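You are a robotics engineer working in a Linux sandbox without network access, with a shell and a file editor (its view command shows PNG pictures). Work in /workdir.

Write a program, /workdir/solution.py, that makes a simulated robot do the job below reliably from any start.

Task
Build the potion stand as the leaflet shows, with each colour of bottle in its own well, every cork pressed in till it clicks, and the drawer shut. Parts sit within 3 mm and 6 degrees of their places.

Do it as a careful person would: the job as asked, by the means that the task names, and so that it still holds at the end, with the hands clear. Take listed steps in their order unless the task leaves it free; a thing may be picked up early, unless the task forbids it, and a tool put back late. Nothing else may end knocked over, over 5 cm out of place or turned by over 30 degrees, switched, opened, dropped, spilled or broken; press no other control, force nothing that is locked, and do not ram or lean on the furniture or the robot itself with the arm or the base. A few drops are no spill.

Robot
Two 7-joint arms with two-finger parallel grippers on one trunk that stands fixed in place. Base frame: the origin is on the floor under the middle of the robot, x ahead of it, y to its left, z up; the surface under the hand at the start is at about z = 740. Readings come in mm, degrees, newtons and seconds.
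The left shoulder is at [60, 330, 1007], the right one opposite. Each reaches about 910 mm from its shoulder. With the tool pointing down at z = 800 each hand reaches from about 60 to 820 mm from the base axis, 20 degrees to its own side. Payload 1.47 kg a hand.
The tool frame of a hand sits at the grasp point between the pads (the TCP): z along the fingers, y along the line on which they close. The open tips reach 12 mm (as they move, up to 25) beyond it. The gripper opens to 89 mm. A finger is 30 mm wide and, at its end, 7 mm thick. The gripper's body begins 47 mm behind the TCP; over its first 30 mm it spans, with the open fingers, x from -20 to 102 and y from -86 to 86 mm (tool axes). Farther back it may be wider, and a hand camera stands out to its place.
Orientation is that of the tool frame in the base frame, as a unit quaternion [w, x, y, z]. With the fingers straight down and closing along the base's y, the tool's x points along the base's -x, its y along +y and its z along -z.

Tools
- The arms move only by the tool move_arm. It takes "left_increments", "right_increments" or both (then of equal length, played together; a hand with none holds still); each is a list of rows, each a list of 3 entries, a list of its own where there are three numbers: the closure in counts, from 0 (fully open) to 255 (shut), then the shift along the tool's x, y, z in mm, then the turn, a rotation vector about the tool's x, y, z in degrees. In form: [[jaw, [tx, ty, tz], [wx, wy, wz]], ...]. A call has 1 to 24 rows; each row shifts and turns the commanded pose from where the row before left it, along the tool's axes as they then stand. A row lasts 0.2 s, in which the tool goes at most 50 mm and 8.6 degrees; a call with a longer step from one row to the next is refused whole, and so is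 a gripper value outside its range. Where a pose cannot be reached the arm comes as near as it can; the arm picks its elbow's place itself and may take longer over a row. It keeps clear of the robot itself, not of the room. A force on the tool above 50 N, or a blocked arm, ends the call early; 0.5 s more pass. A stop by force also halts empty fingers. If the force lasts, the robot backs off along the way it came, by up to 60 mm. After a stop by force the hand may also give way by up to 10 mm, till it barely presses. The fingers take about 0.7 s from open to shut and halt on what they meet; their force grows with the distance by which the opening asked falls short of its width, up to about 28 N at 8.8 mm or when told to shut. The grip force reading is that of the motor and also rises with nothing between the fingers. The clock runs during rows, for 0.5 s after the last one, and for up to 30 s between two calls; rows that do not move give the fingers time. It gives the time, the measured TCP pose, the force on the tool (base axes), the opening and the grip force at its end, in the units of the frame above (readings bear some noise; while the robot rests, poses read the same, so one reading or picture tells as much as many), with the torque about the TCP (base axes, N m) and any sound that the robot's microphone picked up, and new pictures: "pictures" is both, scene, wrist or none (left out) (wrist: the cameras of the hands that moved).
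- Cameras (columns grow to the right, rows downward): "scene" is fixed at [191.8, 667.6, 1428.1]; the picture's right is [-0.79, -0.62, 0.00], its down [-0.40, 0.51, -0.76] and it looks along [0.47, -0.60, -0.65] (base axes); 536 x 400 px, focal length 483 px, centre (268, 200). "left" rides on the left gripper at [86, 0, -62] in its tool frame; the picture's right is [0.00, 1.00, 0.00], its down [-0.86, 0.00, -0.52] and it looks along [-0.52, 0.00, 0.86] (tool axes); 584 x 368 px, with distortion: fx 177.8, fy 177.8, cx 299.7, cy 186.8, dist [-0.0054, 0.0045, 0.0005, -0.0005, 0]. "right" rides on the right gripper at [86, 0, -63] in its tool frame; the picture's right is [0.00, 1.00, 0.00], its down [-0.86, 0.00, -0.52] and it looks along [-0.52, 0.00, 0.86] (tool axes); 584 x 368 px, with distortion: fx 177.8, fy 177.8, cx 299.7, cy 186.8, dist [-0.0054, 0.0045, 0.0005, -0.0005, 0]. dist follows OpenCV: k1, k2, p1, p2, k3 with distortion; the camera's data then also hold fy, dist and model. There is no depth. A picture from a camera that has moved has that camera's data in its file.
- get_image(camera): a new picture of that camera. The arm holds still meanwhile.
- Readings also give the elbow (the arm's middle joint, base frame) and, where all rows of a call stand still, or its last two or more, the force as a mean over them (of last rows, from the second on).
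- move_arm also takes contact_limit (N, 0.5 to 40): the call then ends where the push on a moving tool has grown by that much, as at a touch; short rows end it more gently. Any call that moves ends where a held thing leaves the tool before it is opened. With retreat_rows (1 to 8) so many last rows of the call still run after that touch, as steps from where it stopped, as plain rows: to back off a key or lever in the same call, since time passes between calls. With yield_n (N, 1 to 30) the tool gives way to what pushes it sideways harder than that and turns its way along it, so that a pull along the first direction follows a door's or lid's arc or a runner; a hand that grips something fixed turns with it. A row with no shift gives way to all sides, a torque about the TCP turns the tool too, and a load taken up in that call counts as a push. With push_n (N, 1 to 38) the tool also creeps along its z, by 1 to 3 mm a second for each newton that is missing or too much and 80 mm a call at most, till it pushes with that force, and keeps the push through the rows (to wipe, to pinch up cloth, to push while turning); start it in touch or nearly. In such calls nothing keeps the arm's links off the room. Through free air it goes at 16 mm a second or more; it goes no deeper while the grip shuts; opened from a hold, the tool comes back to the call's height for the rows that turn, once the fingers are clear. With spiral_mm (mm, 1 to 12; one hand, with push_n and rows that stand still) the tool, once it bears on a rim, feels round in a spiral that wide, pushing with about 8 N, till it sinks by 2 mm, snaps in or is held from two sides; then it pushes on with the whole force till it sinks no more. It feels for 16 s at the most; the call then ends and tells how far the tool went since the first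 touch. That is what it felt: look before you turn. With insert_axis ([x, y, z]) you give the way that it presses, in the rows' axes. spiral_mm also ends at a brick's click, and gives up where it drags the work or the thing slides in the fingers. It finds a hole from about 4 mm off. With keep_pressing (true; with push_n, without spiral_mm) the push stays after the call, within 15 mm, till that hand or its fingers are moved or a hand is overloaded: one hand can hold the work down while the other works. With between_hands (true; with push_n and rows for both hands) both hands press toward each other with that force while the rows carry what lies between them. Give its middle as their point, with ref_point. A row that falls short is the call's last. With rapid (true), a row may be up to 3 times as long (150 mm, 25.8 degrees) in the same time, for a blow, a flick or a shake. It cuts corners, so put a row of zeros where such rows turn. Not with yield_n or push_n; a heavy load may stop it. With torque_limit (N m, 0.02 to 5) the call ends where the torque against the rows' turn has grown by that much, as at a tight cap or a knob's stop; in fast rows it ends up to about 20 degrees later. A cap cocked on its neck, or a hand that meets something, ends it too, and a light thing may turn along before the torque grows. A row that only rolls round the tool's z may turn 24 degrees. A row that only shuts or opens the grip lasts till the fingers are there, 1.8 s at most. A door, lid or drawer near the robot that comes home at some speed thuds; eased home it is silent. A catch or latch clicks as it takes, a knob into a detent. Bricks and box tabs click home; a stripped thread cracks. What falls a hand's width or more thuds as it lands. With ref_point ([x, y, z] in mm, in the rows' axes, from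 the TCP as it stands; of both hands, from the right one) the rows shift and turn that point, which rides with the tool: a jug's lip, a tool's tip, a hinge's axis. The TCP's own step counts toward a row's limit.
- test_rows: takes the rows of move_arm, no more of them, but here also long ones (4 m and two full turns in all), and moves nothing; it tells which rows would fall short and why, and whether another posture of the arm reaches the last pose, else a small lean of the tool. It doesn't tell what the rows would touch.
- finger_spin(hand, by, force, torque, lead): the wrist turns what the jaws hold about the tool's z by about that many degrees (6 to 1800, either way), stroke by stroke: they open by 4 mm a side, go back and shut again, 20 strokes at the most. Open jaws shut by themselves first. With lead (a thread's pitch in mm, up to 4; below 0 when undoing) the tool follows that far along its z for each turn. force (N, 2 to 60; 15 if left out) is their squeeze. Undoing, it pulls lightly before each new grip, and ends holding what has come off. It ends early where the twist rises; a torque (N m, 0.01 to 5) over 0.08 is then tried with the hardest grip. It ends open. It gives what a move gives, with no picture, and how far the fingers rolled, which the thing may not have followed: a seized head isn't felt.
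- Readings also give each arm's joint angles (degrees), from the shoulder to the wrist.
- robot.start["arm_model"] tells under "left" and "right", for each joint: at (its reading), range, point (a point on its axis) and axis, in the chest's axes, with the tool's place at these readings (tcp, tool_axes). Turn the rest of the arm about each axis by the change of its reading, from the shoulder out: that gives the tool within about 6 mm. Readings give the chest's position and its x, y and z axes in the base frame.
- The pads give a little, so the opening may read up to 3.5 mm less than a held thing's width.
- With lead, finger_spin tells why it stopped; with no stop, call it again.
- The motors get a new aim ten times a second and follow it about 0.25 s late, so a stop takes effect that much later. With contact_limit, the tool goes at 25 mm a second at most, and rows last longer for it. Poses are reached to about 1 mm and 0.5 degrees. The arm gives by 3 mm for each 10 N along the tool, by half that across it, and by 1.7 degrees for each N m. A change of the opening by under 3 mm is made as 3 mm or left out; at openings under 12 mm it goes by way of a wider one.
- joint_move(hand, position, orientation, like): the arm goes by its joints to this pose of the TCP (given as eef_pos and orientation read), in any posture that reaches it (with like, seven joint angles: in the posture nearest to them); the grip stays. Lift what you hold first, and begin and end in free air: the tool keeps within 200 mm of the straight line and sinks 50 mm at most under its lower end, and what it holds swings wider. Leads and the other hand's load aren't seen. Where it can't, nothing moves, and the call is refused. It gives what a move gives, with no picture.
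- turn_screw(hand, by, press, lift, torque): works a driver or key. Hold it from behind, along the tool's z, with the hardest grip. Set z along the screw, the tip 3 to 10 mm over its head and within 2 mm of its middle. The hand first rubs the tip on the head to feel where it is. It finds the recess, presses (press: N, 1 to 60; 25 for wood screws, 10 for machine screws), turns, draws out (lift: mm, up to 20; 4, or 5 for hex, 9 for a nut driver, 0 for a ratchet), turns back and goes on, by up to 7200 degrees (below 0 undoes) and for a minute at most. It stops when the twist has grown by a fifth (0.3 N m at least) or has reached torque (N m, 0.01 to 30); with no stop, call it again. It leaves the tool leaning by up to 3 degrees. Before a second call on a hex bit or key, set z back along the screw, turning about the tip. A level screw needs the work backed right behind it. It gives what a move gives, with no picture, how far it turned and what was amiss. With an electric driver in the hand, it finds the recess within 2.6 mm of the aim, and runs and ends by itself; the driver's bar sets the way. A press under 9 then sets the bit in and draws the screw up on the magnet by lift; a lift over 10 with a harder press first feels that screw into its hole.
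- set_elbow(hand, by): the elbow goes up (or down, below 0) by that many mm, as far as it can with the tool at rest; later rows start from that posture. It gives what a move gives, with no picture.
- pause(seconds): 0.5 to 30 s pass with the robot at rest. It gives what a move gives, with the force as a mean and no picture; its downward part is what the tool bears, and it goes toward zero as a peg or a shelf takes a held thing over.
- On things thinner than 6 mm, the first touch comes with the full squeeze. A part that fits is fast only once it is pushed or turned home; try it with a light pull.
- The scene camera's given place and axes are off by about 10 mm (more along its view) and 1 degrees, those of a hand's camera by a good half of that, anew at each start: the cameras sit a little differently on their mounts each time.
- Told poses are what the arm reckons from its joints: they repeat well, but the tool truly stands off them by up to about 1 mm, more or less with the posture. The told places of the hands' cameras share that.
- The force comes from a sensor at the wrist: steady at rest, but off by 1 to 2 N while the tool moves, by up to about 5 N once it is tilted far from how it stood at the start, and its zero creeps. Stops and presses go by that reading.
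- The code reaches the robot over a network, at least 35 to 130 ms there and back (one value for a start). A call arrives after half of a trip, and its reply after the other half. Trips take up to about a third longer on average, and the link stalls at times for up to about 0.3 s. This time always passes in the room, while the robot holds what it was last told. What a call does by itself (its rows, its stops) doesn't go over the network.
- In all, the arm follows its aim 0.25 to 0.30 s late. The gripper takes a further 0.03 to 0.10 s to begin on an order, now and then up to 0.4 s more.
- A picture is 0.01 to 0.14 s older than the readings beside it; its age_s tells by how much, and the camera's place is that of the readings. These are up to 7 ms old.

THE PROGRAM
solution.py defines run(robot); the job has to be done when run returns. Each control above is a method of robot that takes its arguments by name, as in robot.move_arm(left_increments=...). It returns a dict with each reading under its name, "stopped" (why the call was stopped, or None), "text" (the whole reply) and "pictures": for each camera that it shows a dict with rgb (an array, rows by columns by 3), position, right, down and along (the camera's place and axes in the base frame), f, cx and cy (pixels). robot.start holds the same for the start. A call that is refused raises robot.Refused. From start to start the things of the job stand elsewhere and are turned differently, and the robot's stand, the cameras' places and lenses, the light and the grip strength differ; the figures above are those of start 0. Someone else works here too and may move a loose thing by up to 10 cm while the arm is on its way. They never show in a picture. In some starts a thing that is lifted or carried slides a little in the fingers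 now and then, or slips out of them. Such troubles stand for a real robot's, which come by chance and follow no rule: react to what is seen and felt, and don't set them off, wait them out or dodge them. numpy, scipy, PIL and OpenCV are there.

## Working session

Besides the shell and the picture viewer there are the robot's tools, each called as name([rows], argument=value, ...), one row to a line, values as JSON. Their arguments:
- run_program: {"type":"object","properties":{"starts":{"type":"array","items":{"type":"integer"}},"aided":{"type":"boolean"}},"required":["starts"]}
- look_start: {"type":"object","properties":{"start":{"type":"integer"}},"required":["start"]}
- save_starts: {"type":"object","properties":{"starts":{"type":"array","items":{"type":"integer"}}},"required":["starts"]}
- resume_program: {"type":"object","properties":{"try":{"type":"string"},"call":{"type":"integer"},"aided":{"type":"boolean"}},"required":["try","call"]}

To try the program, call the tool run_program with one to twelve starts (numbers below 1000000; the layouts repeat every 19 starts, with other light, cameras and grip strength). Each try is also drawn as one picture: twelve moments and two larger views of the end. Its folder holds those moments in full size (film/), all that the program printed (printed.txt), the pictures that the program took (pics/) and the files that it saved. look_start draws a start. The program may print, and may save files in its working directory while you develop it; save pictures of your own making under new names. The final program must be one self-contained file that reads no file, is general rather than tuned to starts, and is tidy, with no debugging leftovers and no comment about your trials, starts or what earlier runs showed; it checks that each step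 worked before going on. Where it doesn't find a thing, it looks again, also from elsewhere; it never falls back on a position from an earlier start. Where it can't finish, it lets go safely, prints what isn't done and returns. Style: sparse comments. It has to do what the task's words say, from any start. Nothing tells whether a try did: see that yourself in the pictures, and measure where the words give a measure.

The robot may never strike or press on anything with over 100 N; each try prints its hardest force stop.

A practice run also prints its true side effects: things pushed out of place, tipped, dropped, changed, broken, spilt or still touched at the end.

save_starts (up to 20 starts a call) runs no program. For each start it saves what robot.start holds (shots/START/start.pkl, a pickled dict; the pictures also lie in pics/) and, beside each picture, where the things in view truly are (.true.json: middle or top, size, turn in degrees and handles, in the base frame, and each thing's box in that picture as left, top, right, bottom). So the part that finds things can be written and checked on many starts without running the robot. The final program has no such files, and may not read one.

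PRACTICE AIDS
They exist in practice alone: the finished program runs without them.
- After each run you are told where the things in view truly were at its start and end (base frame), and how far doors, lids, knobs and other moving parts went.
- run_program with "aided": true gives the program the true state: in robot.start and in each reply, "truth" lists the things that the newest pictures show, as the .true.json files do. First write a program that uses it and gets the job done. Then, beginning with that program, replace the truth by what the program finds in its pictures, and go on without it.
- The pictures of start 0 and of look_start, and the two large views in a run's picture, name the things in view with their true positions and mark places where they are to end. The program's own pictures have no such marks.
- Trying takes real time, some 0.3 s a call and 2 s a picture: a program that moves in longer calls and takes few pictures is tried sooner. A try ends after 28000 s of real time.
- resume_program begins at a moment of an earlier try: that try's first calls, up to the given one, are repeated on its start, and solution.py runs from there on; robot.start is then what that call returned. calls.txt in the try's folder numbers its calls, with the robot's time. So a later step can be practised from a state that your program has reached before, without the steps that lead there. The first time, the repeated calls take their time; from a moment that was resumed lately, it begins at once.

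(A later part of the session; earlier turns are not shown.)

```bash
cd /workdir; cat src/80_build.py
```

```text
# ---------------------------------------------------------------- the job

WELLS = {"yellow": (14, 20, 78), "pink": (14, -20, 78), "green": (-28, 0, 38), "red": (-28, 36, 38),
         "blue": (-28, -36, 38)}
TINTS = {"yellow": (0.2, -1.05), "pink": (0.62, 0.3), "red": (1.0, -0.06), "green": (-0.58, -0.78),
         "blue": (-0.27, 0.62)}
WOOD = (0.17, -0.16)
BENCH = np.r_[patch((-260, 110), (-380, 420), 30),
              patch((130, 200), (220, 420), 30), patch((130, 200), (-380, -220), 30)]
HOLDERS = [(0, 0, BASE_THICKNESS), (30, 135, 7.5), (30, -135, 7.5), (-145, -260, 9), (-70, -260, 9), (80, -255, 0)]
WIDE = (4, 3, 2, 1.5, 1.2)

JOINTS = {SIDE: [(-30, 0, -7.5), (32, 0, -7.5)], LOWER_SHELF: [(0, 62, 0), (0, -62, 0)],
          UPPER_SHELF: [(0, 62, 0), (0, -62, 0)], SIGN: [(0, 62, 0), (0, -62, 0)],
          DRAWER: [(23, 58, 16), (23, -58, 16)], BOTTLE: [(0, 0, 0)], CORK: [(0, 0, -8)]}
PLAY = {BASE: (0.5, 0.5, 0.3, 0.05, 0.05, 0.3), SIDE: (0.5, 0.5, 0.3, 0.5, 0.2, 0.4),
        LOWER_SHELF: (0.6, 0.6, 0.3, 0.2, 0.4, 0.4), UPPER_SHELF: (0.6, 0.8, 0.3, 0.2, 0.4, 0.4),
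        SIGN: (0.6, 1.5, 0.4, 0.3, 2, 0.4), DRAWER: (1, 0.7, 0.3, 0.2, 0.2, 0.5),
        BOTTLE: (0.8, 0.9, 0.4, 1.5, 1.5, 0.01), CORK: (1.2, 1.2, 0.7, 1.5, 1.5, 0.01)}


class Builder(World):
    def __init__(self, robot):
        super().__init__(robot)
        self.base = Thing("base", BASE)
        self.sides = [Thing(name, SIDE, (0.27, 0.4), shift(0, y, 0), [self.base], 7.5)
                      for name, y in (("left side", 62), ("right side", -62))]
        self.shelves = [Thing("three-well shelf", LOWER_SHELF, WOOD, shift(-28, 0, 33.5), self.sides, 12),
                        Thing("two-well shelf", UPPER_SHELF, WOOD, shift(14, 0, 73.5), self.sides, 12)]
        self.sign = Thing("sign", SIGN, (0.085, -0.1), shift(42.5, 0, 138), self.sides, 22)
        self.drawer = Thing("drawer", DRAWER, (-0.35, -0.35), shift(-26.7, 0, 0), self.sides, 46)
        self.bottles = [Thing(f"{colour} bottle", BOTTLE, TINTS[colour], shift(*p), [self.shelves[p[0] > 0]], 6)
                        for colour, p in WELLS.items()]
        self.corks = [Thing(f"cork of the {b.name}", CORK, (0.27, -0.31), b.seat @ shift(z=45.5), [b], 8.2)
                      for b in self.bottles]
        self.parts = [*self.sides, *self.shelves, self.sign, self.drawer, *self.bottles, *self.corks]
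        self.things += [self.base, *self.parts]
        self.base.placed = self.base.done = True
        self.stance, self.fingers = None, []

    def calibrate(self):
        """Aligns each camera on its own fingers and finds the mat; says if all that was seen well."""
        self.fingers, views, aligned = [], [], True
        for hand in self.hands:
            fingers = []
            for opening in 18, 50, 89:
                hand.open(opening)
                fingers.append(finger_fit(hand, hand.snapshot()))
            aligned &= align_camera(hand, fingers) > 0.5
            self.fingers += fingers
            views.append(self.view(hand, hand.picture))
        board = find_board(views)
        log("calibrate", aligned, board and board.support)
        if aligned and board and board.support > 0.62:
            self.board.pose, self.board.lost = board.pose, False
        return not self.board.lost

    def get_bearings(self):
        for turned in 20, -40, 40, -20:
            if self.calibrate():
                return
            for hand in self.hands:
                hand.line(moved(hand.aimed, (-30, 0, 25)) @ spin("z", turned))
        raise Trouble("the mat with the kit isn't to be found")

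    def take_stock(self):
        """Checks which parts are in their holders on the mat, and finds the others."""
        for thing, holder in zip(self.things[1:], HOLDERS):
            thing.pose, thing.lost = self.board.pose @ shift(*holder), False
        views = list(self.survey(carry(self.board.pose, BENCH)))
        known = [t for t in self.things if not t.lost]
        fits = [Fit(t.shape, t.pose, [2, 2, 1, 0.3, 0.3, 0.5], views=views) for t in known]
        Problem(views + [f.views[0] for f in self.fingers], fits + self.fingers, mounts=True).solve(WIDE)
        for t, f in zip(known, fits):
            t.pose, t.lost = f.pose, bool(t in self.parts and f.support < 0.5)
        log("stock", [round(f.support, 2) for f in fits], self.board.pose[:3, 3])
        if fits[known.index(self.base)].support < 0.5:
            self.base.pose = self.fit_stand(views, [self.base], self.solids([self.base])).pose
        for group in [t for t in self.parts if t.lost and t not in self.corks], self.corks:
            search = Search(self, views, carry(self.board.pose, (-30, 20, 0)), 430)
            for thing in group:
                search.find(thing)

    def target(self, thing):
        """Where a part belongs, going by the parts that take it."""
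        R, p = self.base.pose[:3, :3], thing.seat[:3, 3]
        if len(thing.hosts) == 1:
            host = thing.hosts[0]
            return frame(carry(host.pose @ inv(host.seat), p), R)
        mouth = np.array([-25, 0, 16] if thing is self.drawer else [0, 0, thing.depth])
        left, right = (carry(side.pose, p + mouth) for side in thing.hosts)
        y = unit(np.cross(R[:, 2], np.cross(left - right, R[:, 2])))
        R = np.c_[np.cross(y, R[:, 2]), y, R[:, 2]]
        return frame((left + right) / 2 - R @ mouth, R)

    def goal(self, thing):
        """The pose in which a hand lets a part go, and the way by which it comes there."""
        T = self.target(thing)
        if thing is self.drawer:
            return T @ shift(-26.5, 0, 0.9), -32 * T[:3, 0]
        return T @ shift(z=3.5 * (thing.shape is CORK)), (thing.depth + 12) * UP

    def stand(self):
        return [t for t in self.things if t.placed]

    def holder(self, thing):
        return next((h for h in self.hands if h.load is thing), None)

    def lose(self, thing):
        if not self.holder(thing):
            self.doubted.append(thing.pose)
            thing.lost = True

    def loose(self):
        return [t for t in self.parts if not t.placed and not t.lost]

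    # -------------------------------------------------------------- looking

    def seek(self, thing):
        """Looks for a lost part: round its last place first, then all over the bench."""
        bench, searches = carry(self.board.pose, BENCH), []
        areas = [] if thing.pose is None else [(thing.pose[:3, 3], 110)]
        for centre, half in areas + [(bench.mean(0), 470)]:
            points = patch(span(centre[0], half), span(centre[1], half), 10 + half / 16, self.board.pose[2, 3])
            stages, views = (2, 4, 6) if thing.shape in ROUND else (4,), []
            for view in self.survey(points[points[:, 0] > bench[:, 0].min() - 30], 3.5 if half < 200 else 2.5):
                views.append(view)
                if len(views) in stages and half < 200 and Search(self, views, centre, half + 30).find(thing):
                    return
            searches += [Search(self, views, centre, half + 30)] * bool(views)
            if views and searches[-1].find(thing):
                return
        last_resorts = [(s, Search.anywhere) for s in searches[:1]] + [(s, Search.faintly) for s in searches[::-1]]
        if not any(search.find(thing, way) for search, way in last_resorts):
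            thing.pose, thing.tries = None, thing.tries + 9
            raise Trouble(f"the {thing.name} isn't to be found")

    def confirm(self, thing, view):
        """Checks in a close view that a loose part is still there, and brings its pose up to date.

        Less is asked of the view where a part was doubted before and then found in the same place."""
        others, doubts = grown(self.solids([thing]), 1), self.doubts(thing.pose)
        for slack in (1, 4):
            fit = Fit(thing.shape, thing.pose, np.array([1.5 * slack, 1.5 * slack, 0.4, 0.5, 0.5, 3 * slack]))
            if slack > 1:
                fit.scatter([view], others)
            view.wobble = Unknown([0.3, 0.3, 0.3, 0.05, 0.05, 0.05])
            Problem([view], [fit], others).solve()
            log("confirm", fit.support, int(fit.seen), fit.x)
            if fit.support > 0.5 - 0.07 * min(doubts, 3) and fit.seen > 10:
                rival = thing.shape in ROUND and Search(self, [view], fit.pose[:3, 3], 10).rival(thing, fit)
                thing.pose = (rival or fit).pose
                if rival:
                    raise Trouble(f"the {thing.name} is turned otherwise than was thought")
                return
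        self.lose(thing)
        raise Trouble(f"the {thing.name} isn't where it was")

    def fit_stand(self, views, parts, others):
        """The stand as one rigid body that is level on the mat."""
        shape = compound([(t.shape, t.seat) for t in parts])
        height, tries = self.board.pose[2, 3] + BASE_THICKNESS, []
        level = shift(*self.base.pose[:2, 3], height) @ spin("z", yaw_of(self.base.pose))

        def starts():
            yield from ((level, slack) for slack in (1, 3, 9))
            if max(t[0] for t in tries) < 0.5:
                seeds = sweep(views, shape, [level @ spin("z", a) for a in range(-40, 41, 4)], 110, 4, others, 120)
                yield from ((seed, 4) for _, seed in seeds[:3])

        for start, slack in starts():
            fit = Fit(shape, start, [slack, slack, 0.7, 0.1, 0.1, slack / 2])
            for view in views:
                view.wobble = Unknown(np.repeat((0.8, 0.2), 3))
            if slack > 1:
                fit.scatter(views, others)
            Problem(views, [fit], others).solve(WIDE)
            tries.append((fit.support - 0.005 * slack - 0.1 * (start is not level), fit, [v.wobble for v in views]))
            if fit.support > 0.65:
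                break
        _, fit, wobbles = max(tries, key=lambda t: t[0])
        for view, wobble in zip(views, wobbles):
            view.wobble = wobble
        return fit

    def fit_part(self, views, thing, others):
        """A part near where it is thought to be; in the fingers it may have slid down and turned."""
        hand = self.holder(thing)
        if hand:
            anchor = hand.pose @ shift(z=tip_reach(hand.width) - 8)
            down = -unit(UP - hand.pose[2, 1] * hand.pose[:3, 1])
            fits = [Fit(thing.shape, thing.pose, [1.5, 0.6, 1.5, 1, 3, 1], anchor)]
            fits += [Fit(thing.shape, moved(thing.pose, slid * down), [2.5, 0.6, 2.5, 1, 6, 1], anchor)
                     for slid in range(-5, 26, 5)]
        else:
            free = np.array([1, 0.1, 0, 0, 0, 0.1] if thing is self.drawer else [1.0] * 6)
            fits = [Fit(thing.shape, self.target(thing), 0.1 + slack * free) for slack in (1, 3, 8)]
        for k, fit in enumerate(fits):
            if k:
                fit.scatter(views, others, 4, 200)
            Problem(views, [fit], others, steady=True).solve()
            if fits[0].support > 0.7:
                break
        log("  part", np.array([100 * f.support for f in fits]).astype(int))
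        for fit in fits:
            short = (self.target(thing) - fit.pose)[:3, 3]
            sunk = np.linalg.norm(short) < 40 and short @ unit(self.goal(thing)[1]) > 3.5
            if sunk or (hand and not hand.pinches(placed(thing.shape.boxes, fit.pose))):
                fit.support = 0.0
        size = np.ptp(corners(thing.shape.boxes), axis=0).max()

        def merit(fit):
            far = gap(fit.pose, thing.pose)[0]
            odds = 0.04 * (fit is fits[0]) - 0.003 * far - 0.3 * (far / size) ** 2
            colour = thing.shape is CORK and fit.support > 0 and colouring(views, thing, fit.pose, others)
            return fit.support * fit.seen / (fit.seen + 8) + odds + colour

        return max(fits, key=merit)

    def measure(self, thing):
        """Fits the stand part by part, and with it one that is held or was just let go; says if that was seen."""
        views = [self.look(h) for h in self.hands]
        hand, parts = self.holder(thing), [t for t in self.stand() if t is not thing]
        others = grown(self.solids(parts + [thing]), 0.6)
        whole = self.fit_stand(views, parts, joined(others, grown(thing.boxes(), 2)))
        if whole.support < 0.4:
            log("no stand", whole.support, whole.x)
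            raise Trouble("the stand isn't where it was")
        for part in parts:
            part.pose = whole.pose @ part.seat
        fit = self.fit_part(views, thing, joined(others, whole.boxes()))
        fits = [Fit(t.shape, t.pose, PLAY[t.shape], t.pose) for t in parts]
        Problem(views, fits + [fit], others).solve((2, 1.5, 1.2, 1.2))
        log("measure", whole.support, int(whole.seen), fit.support, int(fit.seen), whole.x, untwist(inv(fit.anchor) @ fit.pose @ inv(thing.pose) @ fit.anchor))
        for part, f in zip(parts, fits):
            part.pose = f.pose
        if fit.support < 0.42:
            return False
        thing.pose = fit.pose
        if hand:
            hand.grip = inv(hand.pose) @ thing.pose
        return True

    def watch(self, hand, thing, final=None, afresh=True):
        """Brings a hand's camera to where it best shows a part against its seat.

        If the other hand holds the part, final is that hand's pose at the seat."""
        mate, at = self.other(hand), thing.pose
        pose, obstacles = mate.pose, joined(self.obstacles(), mate.solid())
        hand.open(30)
        if final is not None:
            swept = [placed(mate.boxes(mate.opening + 16, mate.opening), T) for T in (final, final @ shift(z=-45))]
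            obstacles = joined(obstacles, *swept)
            pose = moved(final, (self.engagement(thing) + 3) * unit(self.goal(thing)[1]))
            at = pose @ mate.grip
        fits = [Fit(t.shape, T, [3, 3, 3, 2, 2, 2]) for t, T in [(thing, at)] + [(h, h.pose) for h in thing.hosts]]
        joints = list(zip(carry(at, JOINTS[thing.shape]), fits[1:] * 2))
        weights = np.ones(3) - 0.8 * unit(self.goal(thing)[1]) ** 2 * (final is not None)
        others, own = self.solids([thing, *thing.hosts]), self.lens(mate, pose)
        own.blockers, blockers = mate.own_blockers(pose), placed(mate.boxes(), pose)

        def cost(T):
            lens = self.lens(hand, T)
            lens.blockers = joined(lens.blockers, blockers)
            return 4 * max(0.4, Problem([own, lens], fits, others).doubt(joints, weights))

        best = np.inf, None, None
        if not afresh and self.clearance(hand, hand.q, hand.boxes(), obstacles) > 14:
            best = cost(hand.pose), None, None
        options = self.viewpoints(hand, np.mean([p for p, _ in joints], 0), obstacles, 20)
        options = [(cost(T) + 0.3 + 0.6 * (1 + T[2, 2]), T) for T in options
                   if best[0] > 2.1 and not hand.failed_near(T)
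                   and not (afresh and gap(T @ hand.camera, hand.pose @ hand.camera)[0] < 70)]
        for least, T in sorted(options, key=lambda o: o[0]):
            q = self.reachable(hand, T, 20, obstacles) if least < best[0] - 0.1 else None
< truncated lines 278-422 >
... may_park=False)
        fit = self.fit_part([self.look(h) for h in self.hands], thing, self.solids([thing]))
        log("held", fit.support, untwist(inv(thing.pose) @ fit.pose))
        if fit.support > 0.42:
            thing.pose, giver.grip = fit.pose, inv(giver.pose) @ fit.pose
        self.grasp(thing, take, thing.pose @ inv(take.at), giver.solid())
        self.release(give)
        return True

    @staticmethod
    def release(stance):
        hand = stance.hand
        hand.let_go()
        hand.open(max(stance.opening, hand.opening + 4))
        hand.go(hand.aimed @ shift(z=-45), 10)

    def set_down(self, stance):
        hand, thing = stance.hand, stance.hand.load
        log("set down", tell(stance), stance.at[:3, 3])
        goal = moved(stance.at @ inv(hand.grip), stance.rise * UP)
        self.approach(stance, moved(goal, stance.way), stance.q[2])
        hand.line(moved(goal, -3 * UP), 2.5, contact_limit=2.5)
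        self.release(stance)
        thing.lost = True

    def drag(self, thing):
        """Draws a part that no grip reaches toward free room, under the shut fingertips; says if there was a way."""
        boxes, solids, obstacles = thing.boxes(), self.solids([thing]), self.obstacles([thing])
        above = corners(boxes).mean(0) + 200 * UP
        top = above - min(200, first_hit(above, -UP[None], boxes)[0]) * UP

        def room(way):
            gaps = [box_gap(placed(boxes, frame(way * t)), solids) for t in (0.15, 0.4, 0.7, 1)]
            return gaps[-1] + 3 * min(0, *gaps) + min(0, carry(inv(self.board.pose), top + way)[0] + 170)

        for way in sorted([turn("z", a) @ (45, 0, 0) for a in range(0, 360, 15)], key=room, reverse=True)[:6]:
            _, stance = best_stance([Stance(hand, touch, frame(top), way, obstacles, [2])
                                     for hand, touch in product(self.hands, TOUCHES)])
            if stance and room(way) > 0:
                hand = stance.hand
                log("drag", thing.name, tell(stance), top, way, room(way))
                hand.open(0)
                self.approach(stance, stance.off, stance.q[1])
                self.confirm(thing, self.look(hand))
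                thing.lost, thing.moves = True, thing.moves + 1
                if not hand.line(moved(stance.pose, -5 * UP), 3, contact_limit=2):
                    hand.line(moved(hand.aimed, -2.3 * UP))
                    hand.line(moved(hand.aimed, way), 1.9, contact_limit=7)
                hand.go(hand.aimed @ shift(z=-45))
                return True
        return False

    def insert(self, stance):
        """Lines the held part up by eye, then feels for its seat with light touches."""
        hand, thing = stance.hand, stance.hand.load
        log("insert", tell(stance))
        variant, out, engaged = inv(self.goal(thing)[0]) @ stance.at, unit(stance.way), self.engagement(thing)

        def final():
            return self.goal(thing)[0] @ variant @ inv(hand.grip)

        before = moved(final(), stance.way)
        higher = self.straight(hand, stance.q[2], before, moved(before, 15 * UP), hand.boxes(), stance.obstacles, 0)
        self.approach(stance, *((before, stance.q[2]) if higher is None else (moved(before, 15 * UP), higher)))
        idle = hand.force
        for attempt in range(6):
            if attempt % 2 == 0:
                self.watch(self.other(hand), thing, final(), afresh=attempt > 0)
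            if not self.measure(thing):
                self.watch(self.other(hand), thing, final())
                self.measure(thing)
            for _ in range(3):
                hover = moved(final(), (engaged + 4) * out)
                distance, angle = gap(hand.pose, hover)
                if box_gap(placed(hand.boxes(), final()), self.around_seat(thing)) < -1:
                    raise Trouble(f"the {thing.name} has shifted too far in the fingers")
                if distance < 2.5 and angle < 1.5:
                    break
                if distance > 45:
                    raise Trouble("the stand has been moved")
                if distance > 8:
                    hand.go(moved(hover, 7 * out), 5, contact_limit=6)
                hand.line(hover, 3, contact_limit=4)
                self.measure(thing)
            if self.feel(hand, final(), out, engaged, attempt, idle):
                if not self.measure(thing) or self.deep_enough(thing, inv(variant), out):
                    return
            hand.go(moved(hand.aimed, (engaged + 4 - (hand.aimed - final())[:3, 3] @ out) * out), 5)
        hand.seats = thing.shape is SIDE and not hand.failed_near(stance.pose)
        raise Trouble(f"the {thing.name} won't go in")

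    def deep_enough(self, thing, variant, out):
        short = carry(thing.pose @ variant - self.goal(thing)[0], JOINTS[thing.shape]) @ out
        log("short", short)
        return short.max() < 3

    def feel(self, hand, goal, out, level, attempt, idle):
        """Light touches on a widening spiral. Each keeps the depth gained so far, and gives way to a sideways push."""
        thing, top = hand.load, level
        step = 0.22 + attempt * (0.14 if thing.shape in ROUND else 0.07)
        for k in range(6):
            radius, angle = step * np.sqrt(k), 2.4 * (k + 6 * attempt)
            a, b, c = radius * np.array([np.cos(angle), np.sin(angle), 0.5 * np.sin(2.2 * angle)])
            nudge = (0, a, b / 2, 0, 0, 0) if thing is self.drawer else (a, b, 0, 0, 0, c)
            for _ in range(3):
                nudged = goal @ hand.grip @ twist(nudge) @ inv(hand.grip)
                hand.go(moved(nudged, (level + 3) * out))
                aside = np.cross(out, np.cross(hand.force - idle, out))
                log("aside", aside)
                if np.linalg.norm(aside) < 1.3:
                    break
                goal = moved(goal, np.clip(0.3 * aside, -0.8, 0.8))
            if hand.line(moved(nudged, 1.0 * out), 0.95, contact_limit=2 if thing is self.drawer else 3):
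                hand.line(moved(nudged, (-5.5 if thing.shape is CORK else -1.5) * out), 1, contact_limit=5)
            log("peck", untwist(inv(self.goal(thing)[0]) @ thing.pose), hand.force - idle, bool(hand.stopped), *sound(hand))
            level = min(top, (hand.pose[:3, 3] - goal[:3, 3]) @ out)
            if level < -4:
                hand.seats = False
                hand.go(moved(goal, (top + 4) * out), 5)
                raise Trouble(f"the {thing.name} met nothing at its seat")
            if level < min(2.2, top - 1):
                return True
        return False

    def shove(self, thing, out, room):
        """Pushes a part home with the shut fingers; says if it clicked, and if it stood too high to be pushed."""
        target, obstacles = self.target(thing), self.around_seat(thing)
        options = [s for hand, grip in product(self.hands, PUSHES[thing.shape])
                   for s in stances(hand, grip, thing.shape, target, room * out, obstacles, [2])]
        _, stance = best_stance(options, 4)
        if stance is None:
            raise Trouble(f"no way to push the {thing.name}")
        hand, clicks, high = stance.hand, stance.hand.clicks, False
        log("shove", tell(stance))
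        hand.open(0)
        self.approach(stance, moved(stance.pose, room * out), stance.q[2])
        if thing is self.drawer:
            hand.line(moved(stance.pose, -0.7 * out), 2, contact_limit=10)
            log("pushed", hand.pose[:3, 3] - stance.pose[:3, 3], hand.force, hand.stopped, sound(hand))
        elif not hand.line(moved(stance.pose, -6 * out), 2, contact_limit=3):
            log("touch", hand.pose[:3, 3] - stance.pose[:3, 3], hand.force, sound(hand))
            high = gap(hand.pose, stance.pose)[0] > 7
            if not high:
                hand.press(-out, 46)
        hand.go(moved(stance.pose, 12 * out))
        hand.go(hand.aimed @ shift(z=-35))
        hand.open(30)
        return hand.clicks > clicks, high

    # -------------------------------------------------------------- the steps

    def move_aside(self, thing):
        detour = self.detour(thing)
        if detour:
            self.pick(thing, detour.pick)
            self.set_down(detour.put)
            thing.moves += 1
        return detour is not None

    @staticmethod
    def held_grip(hand):
        return Grip(inv(hand.grip) @ shift(z=tip_reach(hand.width)), hand.width, 0, hand.seats)

    def carry_on(self, hand):
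        """Seats the held part; if this grip won't do for that, hands it over or sets it down."""
        thing = hand.load
        _, put = best_stance(stances(hand, self.held_grip(hand), thing.shape, *self.goal(thing),
                                     self.around_seat(thing), (9, 4)))
        if put and hand.seats:
            self.seat(thing, put)
        elif thing.shape in ROUND:
            self.put_away(hand)
        elif not self.hand_over(hand):
            self.seat(thing, put) if put else self.put_away(hand)

    def fetch(self, thing):
        """Picks a loose part up, or first moves what hinders that."""
        hindering = self.in_the_way(thing) + (self.shut_in() if thing.shape not in ROUND else [])
        for other in hindering:
            if other.moves < 3 and (self.move_aside(other) or (other.shape is CORK and self.drag(other))):
                return
        plan = self.plan(thing)
        if plan.pick:
            self.pick(thing, plan.pick)
            self.seat(thing, plan.put)
            return
        if (thing.shape in ROUND or (thing is self.drawer and thing.pose[2, 2] > 0.95)) and self.move_aside(thing):
            return
        stance = None if thing.shape in ROUND else self.relay(thing)
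        if stance:
            self.pick(thing, stance)
        elif thing.shape is BOTTLE or not self.drag(thing):
            gaps = {t: box_gap(t.boxes(), thing.boxes(), 60) for t in self.loose() if t is not thing and t.moves < 3}
            if not any(self.move_aside(t) for t in sorted(gaps, key=gaps.get)[:2] if gaps[t] < 60):
                thing.lost, thing.tries = True, thing.tries + 6
                raise Trouble(f"no grip for the {thing.name}")

    def advance(self, thing):
        """Takes a part one stage nearer to its seat."""
        holder = next((h for h in self.hands if h.load), None)
        if holder:
            return self.carry_on(holder) if holder.load is thing else self.put_away(holder)
        if thing.placed:
            return self.settle(thing)
        if thing.shape is CORK:
            self.choose_cork(thing)
        missing = next((t for t in self.parts if t.lost and t.pose is not None), thing)
        return self.seek(missing) if missing.lost else self.fetch(thing)

    def choose_cork(self, cork):
        """Any cork fits any bottle: takes the handiest of those that lie about."""
        corks = [c for c in self.loose() if c.shape is CORK]
        if corks:
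            best = min(corks, key=lambda c: min(self.plan(cork, c.pose, [c]).cost,
                                                99 - any(self.picks(c, self.obstacles([c])))))
            cork.pose, cork.lost, best.pose, best.lost = best.pose, best.lost, cork.pose, cork.lost

    def put_away(self, hand):
        """Sets the held part down as it rests best, or else just as it is held."""
        thing, obstacles = hand.load, self.obstacles([hand.load])
        places, lowest = list(self.free_places(thing)), corners(thing.boxes()).min(0)[2]
        height = self.board.pose[2, 3] + 0.5 + thing.pose[2, 3] - lowest
        as_held = [frame((*poses[0][:2, 3], height), thing.pose[:3, :3]) for poses in places]
        twins = [spin("z", a) for a in range(0, 360, 30 if thing.shape in ROUND else 360)]
        groups = [[pose @ twin for pose in poses for twin in twins] for poses in places] + [as_held]
        for rises, poses in product(((0, 1.5, 4), (10, 25)), groups):
            options = [Stance(hand, self.held_grip(hand), at, 30 * UP, obstacles, (9, 4), rises) for at in poses]
            _, stance = best_stance(options)
            if stance:
                return self.set_down(stance)
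        raise Trouble(f"no place to set the {thing.name} down")

    def seat(self, thing, stance):
        self.insert(stance)
        self.release(stance)
        thing.pose, thing.placed = self.goal(thing)[0], True

    def sits(self, thing):
        error = untwist(inv(self.target(thing)) @ thing.pose)
        log("sits", thing.name, error)
        return np.linalg.norm(error[:3]) < 2.2 and np.linalg.norm(error[3:5]) < 5

    def settle(self, thing):
        """Pushes a part home where it needs that, and checks that it sits.

        A cork whose head seems to sit, but which is felt too high, stands upside down on the neck."""
        if thing is self.drawer:
            self.shove(thing, -self.base.pose[:3, 0], 36)
        clicked, high = self.shove(thing, UP, 14) if thing.shape is CORK else (False, False)
        if clicked:
            thing.pose, thing.done = self.target(thing), True
            return
        for hand in None, *self.hands:
            if hand:
                self.watch(hand, thing)
            seen = self.measure(thing)
            if seen and self.sits(thing):
                if high:
                    thing.pose = thing.pose @ shift(z=12.5) @ OVER
                    break
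                thing.done = thing.shape is not CORK
                thing.tries += 4 * (not thing.done)
                return
        thing.placed, thing.lost = seen and thing is self.drawer, not seen
        raise Trouble(f"the {thing.name} doesn't sit right")

    def finish(self, thing):
        while not thing.done and thing.tries < 30 and all(host.done for host in thing.hosts):
            thing.tries, self.stance = thing.tries + 1, None
            try:
                self.advance(thing)
            except Exception as trouble:
                print(trouble)
                log("TROUBLE", trouble, type(trouble) is not Trouble and _tb.format_exc())
                thing.tries += 1
                if self.stance:
                    self.stance.hand.failures.append(self.stance.pose)

    def build(self):
        self.get_bearings()
        self.take_stock()
        for thing in self.parts:
            self.finish(thing)

    def leave(self):
        """Sets down what the hands hold, at worst on whatever is under them, and takes them clear."""
        for way, hand in product((self.put_away, self.put_away, Hand.lower), self.hands):
            if hand.load:
                with suppress(Trouble):
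                    way(hand)
        if not self.board.lost:
            self.park(*self.hands, *self.hands)


def run(robot):
    builder = Builder(robot)
    try:
        builder.build()
    except Trouble as trouble:
        print(trouble)
    finally:
        builder.leave()
    undone = [thing.name for thing in builder.parts if not thing.done]
    print("Not in place: " + ", ".join(undone) if undone else "The potion stand is built.")
```

```bash
cd /workdir; sed -n 275,425p src/80_build.py
```

```text
                   and not (afresh and gap(T @ hand.camera, hand.pose @ hand.camera)[0] < 70)]
        for least, T in sorted(options, key=lambda o: o[0]):
            q = self.reachable(hand, T, 20, obstacles) if least < best[0] - 0.1 else None
            if q is not None and least + hand.chain.strain(q)[0] / 3 < best[0] and self.route(hand, T, q):
                best = least + hand.chain.strain(q)[0] / 3, T, q
        log("watch", best[0], best[2])
        if best[1] is not None:
            try:
                self.travel(hand, *best[1:], may_park=False)
            except Trouble:
                hand.failures.append(best[1])
                raise

    # -------------------------------------------------------------- planning

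    def engagement(self, thing):
        """How far the hand carries a part into its seat."""
        return np.linalg.norm(self.goal(thing)[1]) - 12 - 3.5 * (thing.shape is CORK)

    def around_seat(self, thing, ignore=()):
        return self.obstacles([thing, *ignore, *thing.hosts[:thing.shape is CORK]])

    def plan(self, thing, start=None, ignore=()):
        start = thing.pose if start is None else start
        holds = product(self.hands, [grip for grip in GRIPS[thing.shape] if grip.seats])
        return Transfer(holds, thing.shape, start, *self.goal(thing), self.obstacles([thing, *ignore]),
                        self.around_seat(thing, ignore))

    def free_places(self, thing):
        """Yields the poses in which a part can be set down on the mat, place by place; the handiest first."""
        porch = box((-150, 75), span(0, 95), (0, 50), self.base.pose)
        solids = joined(self.solids([thing]), porch)
        radius = np.ptp(corners(thing.shape.boxes), axis=0).max() / 2
        P = carry(self.board.pose, patch((-170, 60), span(0, 320), 20))
        room = point_gaps(P + 3 * UP, solids).min(1) - radius
        ways = [np.linalg.norm(P - p, axis=1) for p in (carry(self.base.pose, (-120, 0, 0)), thing.pose[:3, 3])]
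        rests = resting(thing)[:1 + (thing.shape is BOTTLE)]
        if thing.shape is CORK and thing.pose[2, 2] < -0.7:
            rests = [shift(z=13.5) @ spin("y", 125)]
        for rest in rests:
            turns, taken = [spin("z", a) @ rest for a in range(0, 360, 45)], []
            for p in P[np.argsort(ways[0] + ways[1] / 2 - 6 * np.minimum(room, 35))]:
                if len(taken) < 6 and all(np.linalg.norm(p - other) > 70 for other in taken):
                    poses = [moved(T, p + 0.5 * UP) for T in turns]
                    poses = [T for T in poses if box_gap(placed(thing.shape.boxes, T), solids) > 5]
                    if poses:
                        taken.append(p)
                        yield poses[:1] if thing.shape is BOTTLE and rest[2, 2] > 0.9 else poses

    def detour(self, thing):
        """A transfer to a place from which the part can be seated; None if there is none."""
        obstacles = self.obstacles([thing])
        holds = list(dict.fromkeys((s.hand, s.grip) for s in islice(self.picks(thing, obstacles), 40)))
        for poses in self.free_places(thing) if holds else ():
            options = []
            for pose in poses:
                there = Transfer(holds, thing.shape, thing.pose, pose, 30 * UP, obstacles, obstacles)
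                if there.pick:
                    options.append((there.cost + min(20, self.plan(thing, pose).cost), there))
            if options:
                return min(options, key=lambda o: o[0])[1]
        return None

    def takers(self, giver, hold, thing):
        """The grips by which the other hand can take a part out of this hold, each with its cost of seating it."""
        taker, seat, options = self.other(giver), (*self.goal(thing), self.around_seat(thing)), []
        for grip, twin in product(GRIPS[thing.shape], alike(thing.shape, np.eye(4))):
            turned = Grip(twin @ grip.pose @ shift(z=tip_reach(grip.width)), grip.width, grip.cost, grip.seats)
            if box_gap(turned.swept(taker, 12), hold.swept(giver, 9)) > 5:
                puts = stances(taker, grip, thing.shape, *seat, (9, 4)) if grip.seats else []
                options.append((min(best_stance(puts, 1)[0], 12 + grip.cost + 3 * grip.seats), turned))
        return sorted(options, key=lambda o: o[0])

    def picks(self, thing, obstacles):
        """Yields the stances in which a hand can take a loose part, the best first."""
        more = ASKEW[thing.shape] if thing.shape in ROUND and abs(thing.pose[2, 2]) < 0.7 else []
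        options = [s for hand, grip in product(self.hands, GRIPS[thing.shape] + more)
                   for s in pick_ups(hand, grip, thing.shape, thing.pose, obstacles)[:3]]
        return (s for s in sorted(options, key=lambda s: s.cost) if s.q is not None)

    def relay(self, thing):
        """The best way to pick a part up for handing it over, or None. The tips may touch what it lies on."""
        costs = [(2 * s.cost + s.strain / 2 + cost, s)
                 for s in islice(self.picks(thing, placed(self.obstacles([thing]), shift(z=-1.6))), 12)
                 for cost, _ in self.takers(s.hand, s.grip, thing)[:1]]
        return min(costs, key=lambda c: c[0], default=(0, None))[1]

    def shut_in(self):
        """Bottles and corks near the stand that no hand could take once it is built."""
        built = joined(*[placed(t.shape.boxes, self.base.pose @ t.seat) for t in self.parts if t.shape is not CORK])
        return [t for t in self.loose() if t.shape in ROUND and gap(t.pose, self.base.pose)[0] < 170
                and not any(self.picks(t, joined(self.obstacles(self.loose()), grown(built, 5))))]

    def in_the_way(self, thing):
        """Loose parts that lie on the way to a part's seat."""
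        goal, way = self.goal(thing)
        path = joined(*[placed(thing.shape.boxes, moved(goal, way * t)) for t in (0, 0.5, 1)])
        return [t for t in self.loose() if t is not thing and box_gap(t.boxes(), path) < 4]

    # -------------------------------------------------------------- handling

    def approach(self, stance, pose, q):
        self.stance = stance
        self.make_room(stance.hand, stance.q)
        self.travel(stance.hand, pose, q)

    def pick(self, thing, stance):
        hand, believed = stance.hand, thing.pose
        log("pick", thing.name, tell(stance))
        hand.open(stance.opening)
        self.approach(stance, stance.off, stance.q[1])
        self.confirm(thing, self.look(hand))
        self.grasp(thing, stance, thing.pose @ inv(believed), stance.obstacles)
        hand.go(moved(hand.aimed, stance.way), 6)

    def grasp(self, thing, stance, correction, obstacles):
        hand, grip, goal = stance.hand, stance.grip, correction @ stance.pose
        if box_gap(placed(hand.boxes(stance.opening, grip.width), goal), obstacles) < -0.5:
            raise Trouble(f"the {thing.name} lies otherwise than was thought")
        hand.go(goal @ shift(z=-32))
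        if not hand.line(goal, contact_limit=6) and gap(hand.pose, goal)[0] > 4:
            hand.line(goal @ shift(z=-45))
            self.lose(thing)
            raise Trouble(f"the fingers met something at the {thing.name}")
        hand.open(0)
        log("closed", hand.opening, grip.width, untwist(inv(goal) @ hand.pose), hand.force, *sound(hand))
        if not max(grip.width - 4, 0.3 * grip.width) < hand.opening < grip.width + 2.5:
            hand.open(stance.opening + 4)
            hand.line(goal @ shift(z=-45))
            self.lose(thing)
            raise Trouble(f"the fingers missed the {thing.name}")
        slip = untwist(inv(correction @ stance.at @ grip.pose) @ hand.pose) * (1, 0, 1, 0, 1, 0)
        thing.pose = hand.pose @ inv(grip.pose @ twist(slip))
        hand.take(thing, grip.seats)

    def hand_over(self, giver):
        """Passes the held part to the other hand; says whether there was a way."""
        thing, taker, hold = giver.load, self.other(giver), self.held_grip(giver)
        pairs = (meeting(giver, hold, taker, grip, self.board.pose[2, 3], self.obstacles([thing]))
                 for _, grip in self.takers(giver, hold, thing)[:5])
        give, take = next((pair for pair in pairs if pair), (None, None))
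        if give is None:
            return False
        log("hand over", tell(give), tell(take), take.grip.seats)
        self.approach(give, give.pose, give.q[0])
        self.stance = take
        taker.open(take.opening)
        self.travel(taker, take.off, take.q[1], may_park=False)
        fit = self.fit_part([self.look(h) for h in self.hands], thing, self.solids([thing]))
        log("held", fit.support, untwist(inv(thing.pose) @ fit.pose))
        if fit.support > 0.42:
```

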